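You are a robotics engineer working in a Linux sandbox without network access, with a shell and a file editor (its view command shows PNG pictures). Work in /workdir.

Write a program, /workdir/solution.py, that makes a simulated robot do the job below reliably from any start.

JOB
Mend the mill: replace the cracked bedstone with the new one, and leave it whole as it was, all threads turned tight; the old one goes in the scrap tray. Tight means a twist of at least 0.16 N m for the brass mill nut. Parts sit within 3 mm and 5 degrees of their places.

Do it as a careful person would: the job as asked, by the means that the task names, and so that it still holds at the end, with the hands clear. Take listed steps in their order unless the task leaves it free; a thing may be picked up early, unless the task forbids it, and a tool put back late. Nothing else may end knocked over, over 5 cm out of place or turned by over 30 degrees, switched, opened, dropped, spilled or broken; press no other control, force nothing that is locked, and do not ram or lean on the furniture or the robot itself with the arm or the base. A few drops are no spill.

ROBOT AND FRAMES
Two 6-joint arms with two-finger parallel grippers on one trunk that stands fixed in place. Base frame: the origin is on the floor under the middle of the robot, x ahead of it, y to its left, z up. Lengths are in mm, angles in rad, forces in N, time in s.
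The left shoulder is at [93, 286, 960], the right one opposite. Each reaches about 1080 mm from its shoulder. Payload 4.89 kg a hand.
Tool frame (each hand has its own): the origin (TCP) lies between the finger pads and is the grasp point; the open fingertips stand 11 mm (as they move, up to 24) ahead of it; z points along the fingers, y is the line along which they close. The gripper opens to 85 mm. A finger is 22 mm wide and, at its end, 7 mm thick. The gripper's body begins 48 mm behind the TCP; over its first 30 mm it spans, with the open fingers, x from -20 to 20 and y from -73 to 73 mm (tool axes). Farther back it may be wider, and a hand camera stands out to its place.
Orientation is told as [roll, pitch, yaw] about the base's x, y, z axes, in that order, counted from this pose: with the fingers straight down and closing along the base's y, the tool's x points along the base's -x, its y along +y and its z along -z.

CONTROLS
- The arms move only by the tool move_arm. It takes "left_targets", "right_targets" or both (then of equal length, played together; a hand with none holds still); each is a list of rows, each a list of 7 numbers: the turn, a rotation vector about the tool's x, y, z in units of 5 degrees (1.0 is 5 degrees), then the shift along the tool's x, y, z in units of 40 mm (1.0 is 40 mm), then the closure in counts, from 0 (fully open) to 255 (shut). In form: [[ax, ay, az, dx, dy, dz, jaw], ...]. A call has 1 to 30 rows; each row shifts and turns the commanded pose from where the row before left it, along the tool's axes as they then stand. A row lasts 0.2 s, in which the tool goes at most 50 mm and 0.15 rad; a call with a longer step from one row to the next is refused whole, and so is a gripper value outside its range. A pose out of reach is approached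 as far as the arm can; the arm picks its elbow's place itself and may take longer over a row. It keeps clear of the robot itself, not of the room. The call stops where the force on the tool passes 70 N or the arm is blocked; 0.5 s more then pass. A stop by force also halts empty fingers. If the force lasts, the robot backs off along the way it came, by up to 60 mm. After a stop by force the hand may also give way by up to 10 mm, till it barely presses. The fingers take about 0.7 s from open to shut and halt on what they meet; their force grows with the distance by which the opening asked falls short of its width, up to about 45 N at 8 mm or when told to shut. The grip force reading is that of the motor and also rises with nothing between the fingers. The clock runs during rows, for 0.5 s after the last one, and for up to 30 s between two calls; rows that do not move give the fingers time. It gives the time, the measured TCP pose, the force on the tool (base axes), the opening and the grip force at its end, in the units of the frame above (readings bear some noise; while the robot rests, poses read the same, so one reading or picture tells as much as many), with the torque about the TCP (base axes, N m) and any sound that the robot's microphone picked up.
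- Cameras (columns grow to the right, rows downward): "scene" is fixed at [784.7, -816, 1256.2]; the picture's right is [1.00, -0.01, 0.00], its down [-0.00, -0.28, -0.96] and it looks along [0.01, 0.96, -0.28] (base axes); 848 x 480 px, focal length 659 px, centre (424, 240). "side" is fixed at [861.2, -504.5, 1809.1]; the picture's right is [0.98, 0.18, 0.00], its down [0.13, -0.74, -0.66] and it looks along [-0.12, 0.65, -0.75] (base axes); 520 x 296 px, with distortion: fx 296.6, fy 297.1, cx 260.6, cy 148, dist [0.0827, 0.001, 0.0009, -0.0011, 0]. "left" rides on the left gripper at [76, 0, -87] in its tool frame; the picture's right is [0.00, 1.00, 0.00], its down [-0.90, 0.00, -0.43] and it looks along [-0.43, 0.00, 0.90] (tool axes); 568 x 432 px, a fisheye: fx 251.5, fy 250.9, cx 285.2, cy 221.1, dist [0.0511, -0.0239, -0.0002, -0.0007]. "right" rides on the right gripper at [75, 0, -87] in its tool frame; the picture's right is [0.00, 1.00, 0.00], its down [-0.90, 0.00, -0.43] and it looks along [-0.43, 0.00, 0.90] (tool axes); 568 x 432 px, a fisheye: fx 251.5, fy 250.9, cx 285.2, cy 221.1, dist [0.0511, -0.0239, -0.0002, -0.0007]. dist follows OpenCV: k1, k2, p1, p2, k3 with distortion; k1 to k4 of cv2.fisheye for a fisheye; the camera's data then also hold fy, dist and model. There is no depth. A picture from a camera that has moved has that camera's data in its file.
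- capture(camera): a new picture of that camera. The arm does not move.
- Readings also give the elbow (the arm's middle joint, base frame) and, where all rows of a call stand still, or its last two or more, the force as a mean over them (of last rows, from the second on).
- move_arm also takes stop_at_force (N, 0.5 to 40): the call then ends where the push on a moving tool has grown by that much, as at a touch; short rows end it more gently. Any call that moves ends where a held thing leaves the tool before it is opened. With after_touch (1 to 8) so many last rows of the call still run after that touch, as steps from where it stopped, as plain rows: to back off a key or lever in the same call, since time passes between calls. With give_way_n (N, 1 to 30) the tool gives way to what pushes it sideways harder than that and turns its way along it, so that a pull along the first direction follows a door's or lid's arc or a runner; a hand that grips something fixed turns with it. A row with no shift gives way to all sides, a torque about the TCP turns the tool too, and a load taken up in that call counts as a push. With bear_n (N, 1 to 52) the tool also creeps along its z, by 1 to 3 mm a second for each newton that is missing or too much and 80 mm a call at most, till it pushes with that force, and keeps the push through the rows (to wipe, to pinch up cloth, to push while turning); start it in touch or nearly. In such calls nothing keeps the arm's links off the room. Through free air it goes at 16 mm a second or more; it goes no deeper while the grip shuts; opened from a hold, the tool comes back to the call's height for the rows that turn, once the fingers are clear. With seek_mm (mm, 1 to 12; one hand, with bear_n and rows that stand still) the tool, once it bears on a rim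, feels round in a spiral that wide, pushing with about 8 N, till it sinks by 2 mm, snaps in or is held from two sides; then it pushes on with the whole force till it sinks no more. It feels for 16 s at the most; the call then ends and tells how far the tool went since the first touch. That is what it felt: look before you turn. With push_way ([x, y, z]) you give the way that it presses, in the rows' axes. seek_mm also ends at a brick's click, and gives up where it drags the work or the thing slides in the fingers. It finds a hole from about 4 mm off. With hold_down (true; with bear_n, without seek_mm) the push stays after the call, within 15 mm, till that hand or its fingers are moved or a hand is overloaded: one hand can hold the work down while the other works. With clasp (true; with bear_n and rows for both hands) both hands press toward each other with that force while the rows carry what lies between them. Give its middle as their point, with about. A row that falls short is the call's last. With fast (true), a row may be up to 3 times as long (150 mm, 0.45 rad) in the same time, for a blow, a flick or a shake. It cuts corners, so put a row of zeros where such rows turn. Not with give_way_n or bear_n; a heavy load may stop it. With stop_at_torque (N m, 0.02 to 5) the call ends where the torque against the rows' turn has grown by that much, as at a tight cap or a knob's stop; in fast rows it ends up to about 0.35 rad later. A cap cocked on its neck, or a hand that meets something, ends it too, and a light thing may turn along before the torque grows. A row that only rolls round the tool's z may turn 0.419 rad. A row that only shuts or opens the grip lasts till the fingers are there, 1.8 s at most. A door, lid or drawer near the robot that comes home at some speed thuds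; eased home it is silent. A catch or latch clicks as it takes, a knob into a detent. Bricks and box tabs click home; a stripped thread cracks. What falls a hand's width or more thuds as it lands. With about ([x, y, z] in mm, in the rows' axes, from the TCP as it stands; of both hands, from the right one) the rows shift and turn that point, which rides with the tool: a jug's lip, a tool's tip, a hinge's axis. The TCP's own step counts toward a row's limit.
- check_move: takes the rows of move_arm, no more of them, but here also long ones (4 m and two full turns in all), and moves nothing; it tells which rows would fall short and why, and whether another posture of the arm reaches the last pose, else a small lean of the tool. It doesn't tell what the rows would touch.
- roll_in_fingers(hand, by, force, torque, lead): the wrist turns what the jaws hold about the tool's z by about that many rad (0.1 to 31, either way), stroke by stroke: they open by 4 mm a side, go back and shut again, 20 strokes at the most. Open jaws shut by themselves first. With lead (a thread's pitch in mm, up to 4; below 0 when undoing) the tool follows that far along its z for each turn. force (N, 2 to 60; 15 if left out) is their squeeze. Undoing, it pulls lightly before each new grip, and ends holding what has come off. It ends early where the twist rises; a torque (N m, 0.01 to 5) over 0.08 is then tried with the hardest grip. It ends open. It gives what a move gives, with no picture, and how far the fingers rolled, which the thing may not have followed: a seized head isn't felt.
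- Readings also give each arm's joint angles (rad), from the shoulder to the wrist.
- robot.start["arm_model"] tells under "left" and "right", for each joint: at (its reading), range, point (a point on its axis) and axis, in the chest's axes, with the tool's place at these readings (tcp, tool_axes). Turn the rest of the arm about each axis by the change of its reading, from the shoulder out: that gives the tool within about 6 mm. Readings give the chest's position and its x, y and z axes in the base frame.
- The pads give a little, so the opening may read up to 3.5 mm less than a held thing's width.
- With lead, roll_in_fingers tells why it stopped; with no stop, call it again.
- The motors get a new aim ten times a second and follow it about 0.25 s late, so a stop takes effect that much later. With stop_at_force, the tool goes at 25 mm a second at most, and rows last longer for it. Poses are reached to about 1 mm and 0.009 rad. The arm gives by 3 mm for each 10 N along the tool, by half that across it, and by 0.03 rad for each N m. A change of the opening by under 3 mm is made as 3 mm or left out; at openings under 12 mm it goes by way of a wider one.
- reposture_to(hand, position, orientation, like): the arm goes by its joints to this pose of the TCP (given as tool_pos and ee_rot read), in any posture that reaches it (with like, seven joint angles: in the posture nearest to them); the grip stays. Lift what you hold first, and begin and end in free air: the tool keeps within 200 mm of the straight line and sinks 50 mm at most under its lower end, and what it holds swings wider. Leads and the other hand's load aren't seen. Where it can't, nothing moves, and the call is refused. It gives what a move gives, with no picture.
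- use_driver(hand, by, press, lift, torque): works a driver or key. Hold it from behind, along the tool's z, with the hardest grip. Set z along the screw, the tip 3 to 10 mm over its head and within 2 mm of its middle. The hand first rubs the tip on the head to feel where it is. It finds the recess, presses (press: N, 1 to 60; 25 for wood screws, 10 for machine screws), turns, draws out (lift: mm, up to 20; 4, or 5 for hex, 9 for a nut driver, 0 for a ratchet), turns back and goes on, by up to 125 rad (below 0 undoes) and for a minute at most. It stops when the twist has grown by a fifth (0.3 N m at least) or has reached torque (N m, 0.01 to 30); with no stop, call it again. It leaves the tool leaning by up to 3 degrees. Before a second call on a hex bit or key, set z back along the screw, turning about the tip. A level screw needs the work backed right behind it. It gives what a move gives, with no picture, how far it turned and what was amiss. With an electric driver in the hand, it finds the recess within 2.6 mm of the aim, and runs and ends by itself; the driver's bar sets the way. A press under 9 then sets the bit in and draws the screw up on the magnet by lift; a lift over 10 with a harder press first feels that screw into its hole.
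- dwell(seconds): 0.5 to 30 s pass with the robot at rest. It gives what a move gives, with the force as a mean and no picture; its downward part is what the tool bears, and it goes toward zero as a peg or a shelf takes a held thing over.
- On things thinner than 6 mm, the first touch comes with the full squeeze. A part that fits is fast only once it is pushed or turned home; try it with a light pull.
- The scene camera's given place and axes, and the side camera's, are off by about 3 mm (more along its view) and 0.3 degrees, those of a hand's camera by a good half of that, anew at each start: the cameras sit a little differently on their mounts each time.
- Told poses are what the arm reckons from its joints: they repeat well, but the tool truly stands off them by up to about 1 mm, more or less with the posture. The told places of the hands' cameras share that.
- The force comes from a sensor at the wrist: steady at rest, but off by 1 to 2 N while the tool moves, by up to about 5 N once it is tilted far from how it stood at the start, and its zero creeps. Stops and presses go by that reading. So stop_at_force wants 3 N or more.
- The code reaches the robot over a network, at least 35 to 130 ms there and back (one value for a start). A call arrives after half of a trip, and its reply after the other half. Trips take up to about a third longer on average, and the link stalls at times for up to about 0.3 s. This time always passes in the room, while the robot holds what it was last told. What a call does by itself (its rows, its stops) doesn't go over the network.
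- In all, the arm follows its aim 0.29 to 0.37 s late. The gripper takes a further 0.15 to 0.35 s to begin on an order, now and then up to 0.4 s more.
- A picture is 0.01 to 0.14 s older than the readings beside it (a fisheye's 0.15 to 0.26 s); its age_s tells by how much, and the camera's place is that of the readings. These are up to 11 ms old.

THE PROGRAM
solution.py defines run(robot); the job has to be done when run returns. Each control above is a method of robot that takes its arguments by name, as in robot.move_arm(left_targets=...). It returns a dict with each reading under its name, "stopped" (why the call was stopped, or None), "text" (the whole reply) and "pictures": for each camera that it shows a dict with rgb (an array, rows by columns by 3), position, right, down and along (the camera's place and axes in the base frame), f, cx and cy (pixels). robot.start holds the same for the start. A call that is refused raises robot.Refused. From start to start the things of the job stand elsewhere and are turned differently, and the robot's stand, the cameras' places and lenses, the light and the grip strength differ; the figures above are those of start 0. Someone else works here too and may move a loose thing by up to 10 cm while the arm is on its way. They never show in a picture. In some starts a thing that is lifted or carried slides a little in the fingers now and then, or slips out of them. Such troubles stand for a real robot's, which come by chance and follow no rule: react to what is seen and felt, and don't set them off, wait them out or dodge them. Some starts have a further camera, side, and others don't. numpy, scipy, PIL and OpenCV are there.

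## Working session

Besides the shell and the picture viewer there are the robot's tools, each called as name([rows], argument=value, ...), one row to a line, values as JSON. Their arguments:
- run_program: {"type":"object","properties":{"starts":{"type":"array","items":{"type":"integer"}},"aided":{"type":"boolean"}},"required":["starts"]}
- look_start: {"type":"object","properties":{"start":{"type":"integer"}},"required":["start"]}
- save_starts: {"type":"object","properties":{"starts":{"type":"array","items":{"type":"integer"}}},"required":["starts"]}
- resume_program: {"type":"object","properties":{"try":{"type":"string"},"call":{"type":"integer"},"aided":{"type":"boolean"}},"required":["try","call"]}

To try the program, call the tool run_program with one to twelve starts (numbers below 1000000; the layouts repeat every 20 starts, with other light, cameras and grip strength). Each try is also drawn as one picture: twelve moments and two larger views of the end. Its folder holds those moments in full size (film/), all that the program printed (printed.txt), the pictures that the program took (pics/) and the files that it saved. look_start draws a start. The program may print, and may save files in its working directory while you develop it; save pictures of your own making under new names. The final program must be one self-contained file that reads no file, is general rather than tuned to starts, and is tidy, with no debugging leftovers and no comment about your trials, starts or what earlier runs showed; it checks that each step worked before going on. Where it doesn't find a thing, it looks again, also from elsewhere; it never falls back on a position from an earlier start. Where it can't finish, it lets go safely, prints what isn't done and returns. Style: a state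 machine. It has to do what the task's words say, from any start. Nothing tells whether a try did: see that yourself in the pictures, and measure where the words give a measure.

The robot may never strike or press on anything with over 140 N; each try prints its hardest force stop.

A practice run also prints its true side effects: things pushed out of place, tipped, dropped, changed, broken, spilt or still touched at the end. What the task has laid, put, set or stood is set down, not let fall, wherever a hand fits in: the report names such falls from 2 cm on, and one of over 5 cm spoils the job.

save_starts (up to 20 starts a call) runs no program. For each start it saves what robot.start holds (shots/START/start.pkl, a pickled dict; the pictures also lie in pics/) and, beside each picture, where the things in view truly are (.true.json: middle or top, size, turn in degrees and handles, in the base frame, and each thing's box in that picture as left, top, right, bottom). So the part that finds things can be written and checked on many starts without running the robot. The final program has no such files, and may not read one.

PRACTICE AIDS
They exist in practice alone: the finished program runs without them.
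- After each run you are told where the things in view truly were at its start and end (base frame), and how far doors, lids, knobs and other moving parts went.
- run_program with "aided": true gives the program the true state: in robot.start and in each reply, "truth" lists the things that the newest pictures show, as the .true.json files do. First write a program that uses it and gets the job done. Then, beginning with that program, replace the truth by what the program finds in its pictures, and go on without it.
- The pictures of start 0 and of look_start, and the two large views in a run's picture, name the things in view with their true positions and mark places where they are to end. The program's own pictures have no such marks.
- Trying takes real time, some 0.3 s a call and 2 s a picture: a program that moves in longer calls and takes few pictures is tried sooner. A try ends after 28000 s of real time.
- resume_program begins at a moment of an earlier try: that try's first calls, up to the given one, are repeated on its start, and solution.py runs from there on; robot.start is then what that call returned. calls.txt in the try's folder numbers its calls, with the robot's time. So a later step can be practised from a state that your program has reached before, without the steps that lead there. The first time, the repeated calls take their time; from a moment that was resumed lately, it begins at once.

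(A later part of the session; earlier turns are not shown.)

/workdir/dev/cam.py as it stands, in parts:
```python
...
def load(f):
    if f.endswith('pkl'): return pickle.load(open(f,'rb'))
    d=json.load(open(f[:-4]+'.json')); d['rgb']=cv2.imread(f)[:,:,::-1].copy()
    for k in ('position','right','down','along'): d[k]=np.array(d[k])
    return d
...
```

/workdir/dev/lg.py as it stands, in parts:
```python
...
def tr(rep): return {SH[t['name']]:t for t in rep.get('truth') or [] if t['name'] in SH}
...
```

```bash
cd /workdir/dev; cat > fin.py <<'EOF'
# end state of aided tries: worst offset from the spindle, tilts, last tightening twist, largest force
from lg import *
for r in sorted(x for p in sys.argv[1:] for x in glob.glob('/workdir/runs/%s_*'%p)):
    L=pickle.load(open(r+'/log.pkl','rb')); T={}; tq=[]; F=0; se=None
    for e in L:
        if e['kind']!='call': se=e; continue
        rep=e['reply']; T.update(tr(rep)); h=se['hand']
        if h and h+'_wrist_force' in rep:
            F=max(F,np.linalg.norm(rep[h+'_wrist_force']))
            if se['name']=='screw': tq.append(rep[h+'_ft_torque'][2])
    m=np.array(T['mill']['centre'][:2])
    off=max(np.linalg.norm(np.array(T[k]['centre'][:2])-m) for k in('new','run','hop','col','nut'))
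    print(r[-3:],'off %.1f'%off,'tilts',[T[k]['tilt'] for k in('new','run','hop','col','crk','nut','old')],'twist %.2f'%(max(tq)-tq[-1] if tq else 0),'F %.0f'%F)
EOF
python3 fin.py 011 012; python3 slips.py 011 012
```

```text
100 off 1.4 tilts [0, 0, 0, 1, 3, 0, 0] twist 0.27 F 20
t89 off 1.0 tilts [0, 0, 0, 4, 4, 0, 0] twist 0.26 F 11
t90 off 1.4 tilts [0, 0, 0, 3, 3, 0, 0] twist 0.26 F 4
t91 off 1.0 tilts [0, 0, 0, 2, 3, 0, 0] twist 0.31 F 8
t92 off 1.0 tilts [0, 0, 0, 2, 3, 0, 0] twist 0.25 F 6
t93 off 1.0 tilts [0, 0, 0, 2, 3, 0, 0] twist 0.29 F 6
t94 off 1.4 tilts [0, 0, 0, 2, 3, 0, 0] twist 0.28 F 7
t95 off 1.0 tilts [0, 0, 0, 4, 4, 0, 0] twist 0.30 F 4
t96 off 0.0 tilts [0, 0, 0, 3, 3, 0, 0] twist 0.27 F 4
t97 off 1.0 tilts [0, 0, 0, 3, 3, 0, 0] twist 0.27 F 7
t98 off 1.4 tilts [0, 0, 0, 2, 3, 0, 0] twist 0.27 F 6
t99 off 285.8 tilts [0, 0, 0, 0, 0, 0, 0] twist 0.00 F 5
101 off 1.0 tilts [0, 0, 0, 3, 3, 0, 0] twist 0.28 F 18
102 off 1.4 tilts [0, 0, 0, 2, 3, 0, 0] twist 0.31 F 7
103 off 1.0 tilts [0, 0, 0, 2, 3, 0, 0] twist 0.24 F 6
104 off 1.4 tilts [0, 0, 0, 3, 4, 0, 0] twist 0.25 F 7
105 off 1.0 tilts [0, 0, 0, 3, 3, 0, 0] twist 0.29 F 8
106 off 1.0 tilts [0, 0, 0, 2, 3, 0, 0] twist 0.28 F 5
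107 off 1.4 tilts [0, 0, 0, 2, 3, 0, 0] twist 0.27 F 14
108 off 1.0 tilts [0, 0, 0, 2, 3, 0, 0] twist 0.28 F 8
109 off 1.4 tilts [0, 0, 0, 2, 3, 0, 0] twist 0.27 F 10
110 off 0.0 tilts [0, 0, 0, 2, 3, 0, 0] twist 0.31 F 7
111 off 1.0 tilts [0, 0, 0, 2, 3, 0, 0] twist 0.28 F 7
114 off 1.0 tilts [0, 0, 0, 2, 3, 0, 0] twist 0.27 F 11
011_start95 new lift MILL from h26 r250 at h63 r249 lies h11 r244 off 6 tilt 0
011_start95 new lift MILL from h26 r249 at h85 r249 lies h11 r257 off 14 tilt 0
011_start95 nut lift MILL from h27 r144 at h72 r144 lies h8 r144 off 1 tilt 0
12_start101 hop lift MILL from h42 r197 at h67 r197 lies h17 r196 off 2 tilt 0
12_start101 col thread_on MILL from h27 r233 at h240 r163 lies h7 r278 off 121 tilt 0
12_start103 col lift BENCH from h146 r0 at h179 r0 lies h125 r1 off 1 tilt 0
12_start104 nut lift MILL from h28 r150 at h77 r149 lies h8 r133 off 45 tilt 180
```

```bash
cd /workdir/dev; cat build.sh; wc -l src/*.py; cat src/10_shapes.py src/20_vision.py
```

```text
#!/bin/bash
# build.sh [dev [extra.py]]: concatenate src/*.py (and the dev wrapper) into solution.py
cd /workdir/dev; cat src/*.py > ../solution.py; [ "$1" = dev ] && cat wrap.py $2 >> ../solution.py
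python3 -m py_compile ../solution.py && wc -l ../solution.py; awk 'length>120{print FILENAME": "FNR" too long"}' src/*.py
  224 src/10_shapes.py
  247 src/20_vision.py
  200 src/30_arm.py
  322 src/40_bench.py
  146 src/50_hand.py
  431 src/60_job.py
 1570 total
"""Mend the pigment mill: swap its cracked bedstone for the new one.

The mill is a stack of parts on an upright spindle, closed by a brass nut. One hand takes the
stack apart, parks the parts on clear wood, lays the cracked stone in the scrap tray and builds
the stack up again on the new stone. Lengths are in mm, angles in rad, forces in N.
"""
import itertools
import math
from dataclasses import dataclass, replace
from enum import Enum, auto

import cv2
import numpy as np
from scipy import ndimage
from scipy.optimize import least_squares
from scipy.spatial import ConvexHull
from scipy.spatial.transform import Rotation

UP = np.array([0.0, 0.0, 1.0])


class Trouble(Exception):
    """A step didn't come off as it should."""


# ---------------------------------------------------------------- the things of the job

@dataclass(frozen=True)
class Shape:
    """A kind of thing. Heights count from its own underside; `seat` counts from the bench."""
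    name: str
    colour: str
    radius: float
    height: float
    wall: float = None      # where the wall that has the top's colour begins, if it has one
    bore: float = 0.0
    seat: float = 0.0       # height of the underside when the part is on the mill
    grip: float = 19.5      # height of the point between the finger pads in a grip
    lean: float = 0.0       # how the hand leans to keep its body off the spindle
    waist: float = 11.0     # height at which it is taken to set it on its feet
    rests: tuple = (18, 90)  # tilts, in degrees, at which it can come to lie and then looks different


SPINDLE_TOP = 168.0
SPINDLE_RADIUS = 5.0
THREAD_PITCH = 1.25
THREAD_LENGTH = 7.5
CRANK_ARM = 62.0
CRANK_ARM_WIDTH = 12.0
CRANK_ARM_HEIGHT = 8.0
KNOB_RADIUS = 10.0
KNOB_HEIGHT = 44.0
FOOT_RADIUS = 66.0
HOPPER_FOOT = 16.0
NUT_BOSS = 8.0
TRAY_HALF = np.array([64.0, 54.0])
TRAY_WALL = 3.0
TRAY_FLOOR = 4.0
NOMINAL_BENCH = 800.0
STONE_LEAN = 0.75

MILL = Shape("mill", "pale", 59.0, 44.0)
TRAY = Shape("scrap tray", "blue", 85.0, 20.0, wall=7.0)
OLD_STONE = Shape("cracked bedstone", "grey", 28.0, 22.0, wall=0.0, bore=5.0, seat=40.0, lean=STONE_LEAN)
NEW_STONE = Shape("new bedstone", "white", 28.0, 22.0, bore=5.0, seat=40.0, lean=STONE_LEAN)
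RUNNER = Shape("runner stone", "pink", 28.0, 22.0, bore=5.0, seat=62.0, grip=19.0, lean=STONE_LEAN)
HOPPER = Shape("hopper", "copper", 27.0, 34.0, wall=25.0, bore=5.0, seat=84.0, grip=34.5, waist=30.0,
               rests=(20, 66, 160, 180))
COLLAR = Shape("collar", "steel", 12.0, 14.0, bore=5.0, seat=118.0, waist=7.0, rests=(90,))
CRANK = Shape("crank", "green", 13.0, 22.0, wall=0.0, bore=5.0, seat=132.0, grip=20.5, waist=29.0, rests=(86, -86))
NUT = Shape("nut", "brass", 15.0, 16.0, wall=6.0, bore=4.5, seat=155.0, rests=(90, 180))
WORN_STACK = [OLD_STONE, RUNNER, HOPPER, COLLAR, CRANK, NUT]
MENDED_STACK = [NEW_STONE, *WORN_STACK[1:]]


def heading(angle):
    """Level unit vectors at these angles about the vertical."""
    return np.stack([np.cos(angle), np.sin(angle), np.zeros_like(angle, dtype=float)], -1)


def wrap(angle):
    return (angle + math.pi) % math.tau - math.pi


def apart(a, b):
    """Level distance between points."""
    return np.linalg.norm(np.asarray(a)[..., :2] - np.asarray(b)[..., :2], axis=-1)


def ring(radius, height, count=48):
    return radius * heading(np.linspace(0, math.tau, count, endpoint=False)) + height * UP


def contour(body, eye, count):
    """Evenly spread points round a convex body as it is seen from above, and the contour's direction at each."""
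    flat = (body - eye)[:, :2] / (eye - body)[:, 2:]
    corners = ConvexHull(flat).vertices
    loop = np.r_[corners, corners[0]]
    length = np.r_[0, np.cumsum(np.linalg.norm(np.diff(flat[loop], axis=0), axis=1))]
    marks = np.linspace(0, length[-1], count, endpoint=False)
    points = np.column_stack([np.interp(marks, length, values) for values in body[loop].T])
    return points, np.roll(points, -1, 0) - np.roll(points, 1, 0)


@dataclass(frozen=True, eq=False)
class Thing:
    """A shape standing upright; `base` is the point under its axis."""
    shape: Shape
    base: np.ndarray
    yaw: float = 0.0
    quality: float = 0.0
    tilt: float = 0.0

    def gap(self, points):
        """Level distance of points from the thing's footprint, negative inside it."""
        offset = points[..., :2] - self.base[:2]
        cos, sin = math.cos(self.yaw), math.sin(self.yaw)
        along, across = offset @ [cos, sin], offset @ [-sin, cos]
        if self.shape is TRAY:
            return np.maximum(abs(along) - TRAY_HALF[0], abs(across) - TRAY_HALF[1])
        gap = np.hypot(along, across) - self.shape.radius
        if self.shape is CRANK:
            arm = np.hypot(along - np.clip(along, 0, CRANK_ARM), across) - CRANK_ARM_WIDTH / 2
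            return np.minimum(gap, arm)
        return gap

    def posts(self):
        """Upright cylinders that hold the thing, each as (base, radius, height)."""
        if self.shape is MILL:
            return [(self.base, FOOT_RADIUS, MILL.height), (self.base, SPINDLE_RADIUS, SPINDLE_TOP)]
        posts = [(self.base, self.shape.radius, self.shape.height)]
        if self.shape is CRANK:
            arm = CRANK_ARM * heading(self.yaw)
            posts += [(self.base + arm * share, CRANK_ARM_WIDTH / 2 + 2, CRANK_ARM_HEIGHT) for share in (0.35, 0.6)]
            posts.append((self.base + arm, KNOB_RADIUS, KNOB_HEIGHT))
        return posts

    def bodies(self):
        """Convex pieces of the thing, each as points on it."""
        if self.shape is TRAY:
            rim = self.outline(self.base)[0][0]
            return [np.vstack([rim, rim - TRAY.height * UP])]
        return [base + np.vstack([ring(radius, 0.0, 16), ring(radius, height, 16)])
                for base, radius, height in self.posts()]

    def distance(self, points):
        """How far the points are from the thing and from the space under it; of the tray, from its walls."""
        if self.shape is TRAY:
            prisms = [(abs(self.gap(points)), self.base[2] + TRAY.height)]
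        else:
            prisms = [(apart(points, base) - radius, base[2] + height) for base, radius, height in self.posts()]
        return np.min([np.hypot(np.maximum(gap, 0), np.maximum(points[..., 2] - top, 0)) for gap, top in prisms], 0)

    def outline(self, eye):
        """Contours seen from `eye`, each as (points, directions with the inside on their left, colour inside)."""
        shape = self.shape
        along, across = heading(self.yaw), heading(self.yaw + math.pi / 2)
        if shape is TRAY:
            spread = np.linspace(-0.8, 0.8, 12)[:, None]
            sides = [(sign * a, half, b * other) for sign in (1, -1)
                     for a, b, (half, other) in ((along, across, TRAY_HALF), (across, along, TRAY_HALF[::-1]))]
            edge = np.vstack([out * half + spread * run for out, half, run in sides])
            outward = np.repeat([out for out, _, _ in sides], len(spread), 0)
        else:
            outward = ring(1.0, 0.0)
            if shape is CRANK:
                outward = outward[outward @ along < 0.6]
            edge = shape.radius * outward
        top = np.full(len(edge), shape.height)
        foot = top if shape.wall is None else np.full(len(edge), shape.wall)
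        if shape is CRANK:
            run = np.linspace(shape.radius + 5, CRANK_ARM - KNOB_RADIUS - 3, 14)[:, None] * along
            sides = np.repeat([across, -across], len(run), 0)
            edge = np.vstack([edge, np.vstack([run, run]) + sides * CRANK_ARM_WIDTH / 2])
            outward = np.vstack([outward, sides])
            top, foot = np.r_[top, [CRANK_ARM_HEIGHT] * len(sides)], np.r_[foot, [0.0] * len(sides)]
        wall_shows = np.sum((eye - self.base - edge) * outward, 1) > 0
        edge = self.base + edge + np.where(wall_shows, foot, top)[:, None] * UP
        contours = [(edge, np.cross(UP, outward), shape.colour)]
        if shape.bore:
            contours.append((*contour(self.base + ring(shape.bore, shape.height, 24), eye, 24), "shade"))
        return contours


def solids(shape):
    """Convex pieces of a part that have its colour, each as points on it, in the part's own axes."""
    def turned(*rings):
        return np.vstack([ring(radius, height, 24) for radius, height in rings])

    top = shape.radius, shape.height
    if shape is HOPPER:
        return [turned((HOPPER_FOOT, 0.0), (shape.radius, shape.wall), top)]
    if shape is NUT:
        return [turned((NUT_BOSS, 0.0), (shape.radius, shape.wall), top)]
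    pieces = [turned((shape.radius, 0.0), top)]
    if shape is CRANK:
        half = CRANK_ARM_WIDTH / 2
        pieces.append(np.array([*itertools.product((0.0, CRANK_ARM + half), (-half, half), (0.0, CRANK_ARM_HEIGHT))]))
    return pieces


class Fallen(Thing):
    """A part after a fall, tipped by `tilt` about its own x axis; `base` is the point under its waist."""

    def placed(self, points):
        """Points in the part's own axes, in the base frame."""
        points, turn = np.atleast_2d(points), Rotation.from_euler("xz", [self.tilt, self.yaw])
        turned = turn.apply(np.vstack([points, *solids(self.shape)]) - self.shape.waist * UP)
        return self.base + turned[:len(points)] - turned[len(points):, 2].min() * UP

    def on_axis(self, height):
        return self.placed(height * UP)[0]

    def outline(self, eye):
        shape = self.shape
        contours = [(*contour(self.placed(piece), eye, 40), shape.colour) for piece in solids(shape)]
        foot, top = self.on_axis(0.0), self.on_axis(shape.height)
        facing = (top - foot) @ (eye - top) / (shape.height * np.linalg.norm(eye - top))
        if abs(facing) > 0.5:
            bore = ring(shape.bore, shape.height if facing > 0 else 0.0, 12)
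            contours.append((*contour(self.placed(bore), eye, 12), "shade"))
        return contours


# ---------------------------------------------------------------- seeing

def ramp(value, low, high):
    return np.clip((value - low) / (high - low), 0.0, 1.0)


# How well a pixel suits a colour, from its log redness, blueness and lightness against the bench's wood.
COLOURS = {
    "wood": lambda r, b, l: ramp(np.hypot(r, 0.75 * (b - 0.01)), 0.12, 0.06) * ramp(l, 0.48, 0.3),
    "pale": lambda r, b, l: ramp(b, 0.08, 0.2) * ramp(r, -0.36, -0.28) * ramp(l, -0.45, 0.15),
    "white": lambda r, b, l: ramp(b, 0.08, 0.2) * ramp(r, -0.4, -0.32) * ramp(r, -0.06, -0.14) * ramp(l, 0.05, 0.6),
    "grey": lambda r, b, l: ramp(b, 0.06, 0.2) * ramp(r, -0.4, -0.3) * ramp(l, 0.6, 0.3),
    "steel": lambda r, b, l: ramp(b - r, 0.08, 0.36) * ramp(r, -0.4, -0.3),
    "pink": lambda r, b, l: ramp(b, 0.06, 0.2) * ramp(r, -0.2, -0.1) * ramp(l, -0.6, 0.0),
    "copper": lambda r, b, l: ramp(r, 0.1, 0.3),
    "brass": lambda r, b, l: np.maximum(ramp(b, -0.08, -0.3) * ramp(r, 0.35, 0.2), ramp(l, 0.55, 0.85)),
    "green": lambda r, b, l: ramp(r, -0.18, -0.34) * ramp(b, 0.46, 0.38),
    "blue": lambda r, b, l: ramp(b, 0.25, 0.42) * ramp(r, -0.25, -0.38),
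    "shade": lambda r, b, l: -l / 0.7,
}


class View:
    """A picture with the place and lens of its camera."""

    def __init__(self, picture):
        self.picture = picture
        self.remount(np.zeros(6))
        rgb = cv2.GaussianBlur(picture["rgb"].astype(np.float32), (0, 0), 0.7) + 6
        tone = np.log(np.dstack([rgb[..., 0] / rgb[..., 1], rgb[..., 2] / rgb[..., 1], rgb.mean(2)]))
        woody = (abs(tone[..., 0] - 0.25) < 0.14) & (abs(tone[..., 1] + 0.36) < 0.15) & (tone[..., 2] > 3.3)
        self.tone = tone - (np.median(tone[woody], 0) if woody.sum() > 500 else np.float32([0.25, -0.34, 4.5]))
        self.covered = np.zeros(rgb.shape[:2], np.uint8)
        if picture.get("model") == "fisheye":
            rows, columns = np.indices(self.covered.shape)
            self.covered[np.hypot(columns - picture["cx"], rows - picture["cy"]) > 0.48 * rgb.shape[1]] = 1
        self.paints = {}

    def remount(self, mount):
        """Correct the told place by a shift and a turn, both in the camera's own axes."""
        told = np.array([self.picture[axis] for axis in ("right", "down", "along")], float)
        self.eye = self.picture["position"] + mount[:3] @ told
        self.axes = Rotation.from_rotvec(mount[3:]).as_matrix().T @ told

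    def project(self, points):
        lens = self.picture
        x, y, z = np.moveaxis((points - self.eye) @ self.axes.T, -1, 0)
        if lens.get("model") == "fisheye":
            off = np.hypot(x, y) + 1e-9
            angle = np.minimum(np.arctan2(off, z), 1.5)
            scale = angle * np.polyval([*lens["dist"][::-1], 1.0], angle ** 2) / off
            u, v = x * scale, y * scale
        else:
            u, v = x / np.maximum(z, 1.0), y / np.maximum(z, 1.0)
            if "dist" in lens:
                k1, k2, p1, p2, k3 = lens["dist"]
                r2 = np.minimum(u * u + v * v, 4.0)
                gain = 1 + r2 * (k1 + r2 * (k2 + r2 * k3))
                u, v = (u * gain + 2 * p1 * u * v + p2 * (r2 + 2 * u * u),
                        v * gain + 2 * p2 * u * v + p1 * (r2 + 2 * v * v))
        return np.stack([lens["cx"] + lens["f"] * u, lens["cy"] + lens.get("fy", lens["f"]) * v], -1)

    def silhouette(self, bodies):
        """Mask of the pixels that these convex bodies, each given by points on it, take up."""
        mask = np.zeros_like(self.covered)
        for points in bodies:
            pixels = np.clip(self.project(points), -3000, 3000).round().astype(np.int32)
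            cv2.fillConvexPoly(mask, cv2.convexHull(pixels), 1)
        return cv2.dilate(mask, np.ones((5, 5), np.uint8))

    def cover(self, bodies):
        """From now on, leave out what these bodies hide."""
        self.covered |= self.silhouette(bodies)
        self.paints.clear()

    def paint(self, colour):
        """How well each pixel suits the colour; NaN where the view is covered."""
        if colour not in self.paints:
            tone = cv2.GaussianBlur(self.tone, (0, 0), 1.0) if colour in ("pink", "wood") else self.tone
            paint = cv2.GaussianBlur(COLOURS[colour](*np.moveaxis(tone, -1, 0)).astype(np.float32), (0, 0), 0.8)
            self.paints[colour] = np.where(self.covered, np.float32("nan"), paint)
        return self.paints[colour]

    def read(self, colour, points):
        return sample(self.paint(colour), self.project(points))


def sample(image, pixels):
    """Interpolated values of a one-channel image; NaN outside it."""
    flat = np.clip(pixels, -9, 9999).reshape(-1, 2).astype(np.float32)
    padded = np.vstack([flat, np.zeros((-len(flat) % 512, 2), np.float32)]).reshape(-1, 512, 2)
    values = cv2.remap(image, padded, None, cv2.INTER_LINEAR, borderValue=math.nan)
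    return values.ravel()[:len(flat)].reshape(pixels.shape[:-1])


def known_mean(values, axis, least=0.0):
    """Mean of the values that are known, as if at least that share of them were, the rest being zero."""
    count = np.maximum(np.isfinite(values).sum(axis), max(least * np.shape(values)[axis], 1))
    return np.nansum(values, axis) / count


def plane_grid(centre, span, cell):
    """Level square grid of points about `centre`, indexed [x, y]."""
    steps = np.arange(-round(span / cell), round(span / cell) + 1) * cell
    return centre + np.stack([*np.meshgrid(steps, steps, indexing="ij"), np.zeros((len(steps),) * 2)], -1)


def peaks(score, count, spacing):
    """Indices of the highest local maxima."""
    tops = np.argwhere((score == ndimage.maximum_filter(score, spacing)) & (score > score.min()))
    return [tuple(tops[i]) for i in np.argsort(-score[tuple(tops.T)])[:count]]


def contrasts(view, thing, moves):
    """Colour step across each contour point, for each small move (dx, dy, dz, dyaw) of the thing."""
    found = []
    for points, directions, colour in thing.outline(view.eye):
        pixels = view.project(points)
        tangent = view.project(points + 0.1 * directions) - pixels
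        normal = tangent[:, ::-1] * [-1, 1] / (np.linalg.norm(tangent, axis=1, keepdims=True) + 1e-9)
        swing = np.cross(UP, points - thing.base)
        slopes = np.array([(view.project(points + 0.01 * way) - pixels) / 0.01 for way in (*np.eye(3), swing)])
        moved = pixels + np.tensordot(moves, slopes, 1)
        paint = view.paint(colour)
        found.append(np.clip(sample(paint, moved - 1.6 * normal) - sample(paint, moved + 1.6 * normal), -1, 1))
    return np.hstack(found)


def best_move(views, thing, moves):
    """The thing after that move which fits the pictures best; its quality is the mean colour step on its outline."""
    score = known_mean(np.hstack([contrasts(view, thing, moves) for view in views]), 1, 0.6 / len(views))
    best = np.argmax(score - 1e-6 * np.abs(moves).sum(1))
    return replace(thing, base=thing.base + moves[best, :3], yaw=thing.yaw + moves[best, 3], quality=float(score[best]))


def align(views, thing, step=2.0, free_height=False):
    """Slide the thing's outline onto the pictures."""
    taps = np.arange(-3, 4)
    turns = taps / 55 if thing.shape in (TRAY, CRANK) else taps / 30 if thing.tilt % math.pi else [0]
    grid = np.array(list(itertools.product(taps, taps, taps if free_height else [0], turns)))
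    for size in (step, step / 2, step / 4, 0.2):
        thing = best_move(views, thing, grid * size)
    return thing


def spots(views, shape, centre, span, count=4):
    """Upright shapes on the level of `centre`, within `span` of it, where the pictures have such patches of colour."""
    cell = 4.0 if shape in (TRAY, MILL) else 2.0
    level = {TRAY: 14.0, CRANK: 12.0}.get(shape, shape.height)
    grid = plane_grid(centre + level * UP, span + shape.radius + 20, cell)
    patch = plane_grid(np.zeros(3), 20 + (CRANK_ARM + 10 if shape is CRANK else shape.radius), cell)
    yaws = {TRAY: np.arange(12) * math.pi / 12, CRANK: np.arange(32) * math.tau / 32}.get(shape, [0.0])
    paints = np.array([view.read(shape.colour, grid) for view in views])
    seen, paint = np.float32(np.isfinite(paints).sum(0)), np.nansum(paints, 0)

    def share(region):
        kernel = np.float32(region) / region.sum()
        blur = lambda image: cv2.filter2D(image, -1, kernel, borderType=cv2.BORDER_CONSTANT)
        return blur(paint) / np.maximum(blur(seen), 0.6)

    scores = []
    for yaw in yaws:
        gap = Thing(shape, np.zeros(3), yaw).gap(patch)
        inside = (gap < 0) & (gap > -22) if shape is MILL else gap < 0
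        scores.append(share(inside) - share((gap > 4) & (gap < 16)))
    score = np.where(apart(grid, centre) <= span, np.max(scores, 0), -1.0)
    return [Thing(shape, grid[i] - level * UP, yaws[np.argmax([s[i] for s in scores])])
            for i in peaks(score, count, 9) if score[i] > 0.12]


def best_of(things):
    return max(things, key=lambda thing: thing.quality, default=None)


def locate(views, shape, centre, span):
    """The best match for an upright shape, or None."""
    return best_of(align(views, spot) for spot in spots(views, shape, centre, span))


def how_it_lies(views, spot):
    """The best match near this spot for a part that may lie in any way; a near tie counts as upright."""
    shape, taps = spot.shape, np.arange(-15.0, 16.0, 2.5)
    shifts = np.array(list(itertools.product(taps, taps, [0], [0])))
    found = []
    for tilt in np.radians([0, *shape.rests]):
        yaws = np.arange(20) * math.tau / 20 if tilt % math.pi else [0.0]
        tries = []
        for yaw in spot.yaw + np.linspace(-0.3, 0.3, 5) if shape is CRANK else yaws:
            part = Fallen(shape, spot.base, yaw, tilt=tilt)
            centring = (spot.base - part.on_axis(shape.height / 2)) * [1, 1, 0]
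            tries.append(best_move(views, replace(part, base=spot.base + centring), shifts))
        found.append(align(views, best_of(tries), step=1.0))
    best, upright = best_of(found), found[0]
    return best if best.quality > upright.quality + 0.03 else Thing(shape, upright.base, upright.yaw, upright.quality)


def mill_candidates(views, bench):
    """Places where the pictures show the mill's bands of colour over one another, likeliest first."""
    grid = plane_grid(np.array([700.0, 0.0, bench]), 800, 8.0)[45:-45]
    bands = (("wood", 88, 0), ("green", 63, 9), ("pale", 48, 42), ("copper", 24, 107))
    score = np.zeros(grid.shape[:2])
    for view in views:
        towards = np.arctan2(view.eye[1] - grid[..., 1], view.eye[0] - grid[..., 0])
        arc = heading(towards[..., None] + np.linspace(-1.1, 1.1, 5))
        shares = [known_mean(view.read(colour, grid[:, :, None] + radius * arc + height * UP), -1)
                  for colour, radius, height in bands]
        score += np.prod(np.array(shares) + 0.05, 0) ** 0.5
    return [grid[i] for i in peaks(ndimage.gaussian_filter(score, 1.0), 4, 15)]


def crank_yaw(views, mill):
    """The way that the crank points on the mill, by the green of its arm."""
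    base = mill.base + CRANK.seat * UP
    yaws = np.radians(np.arange(0, 360, 1.0))
    run = np.linspace(20, CRANK_ARM - 14, 12)[:, None]

    def strip(aside):
        points = base + run * heading(yaws)[:, None] + aside * heading(yaws + math.pi / 2)[:, None] + 3 * UP
        return known_mean(np.hstack([view.read("green", points) for view in views]), 1)

    half = CRANK_ARM_WIDTH / 2
    score = (strip(half - 2) + strip(2 - half) - strip(half + 4) - strip(-half - 4)) / 2
    return wrap(yaws[np.argmax(ndimage.gaussian_filter1d(score, 2.0, mode="wrap"))])


def calibrate(views, mill, height_doubt):
    """Fit the camera's mounting error and the mill's place to where the views show the dish and the nut.

    Returns the mounting error and the mill; the views are corrected by it."""
    marks = []
    for view in views:
        for shape, seat in ((MILL, 0.0), (NUT, NUT.seat)):
            found = align([view], Thing(shape, mill.base + seat * UP), free_height=shape is MILL)
            if found.quality > 0.35:
                marks.append((view, seat + shape.height, view.project(found.base + shape.height * UP)))

    def misfit(x):
        for view in views:
            view.remount(x[:6] * [1, 1, 1, 0.001, 0.001, 0.001])
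        errors = [(view.project(mill.base + x[6:] + height * UP) - pixel) / 0.7 for view, height, pixel in marks]
        return np.concatenate([*errors, x / [1.5, 1.5, 2.5, 5, 5, 5, 20, 20, height_doubt]])

    x = least_squares(misfit, np.zeros(9), loss="soft_l1").x
    misfit(x)
    return x[:6] * [1, 1, 1, 0.001, 0.001, 0.001], replace(mill, base=mill.base + x[6:])
```

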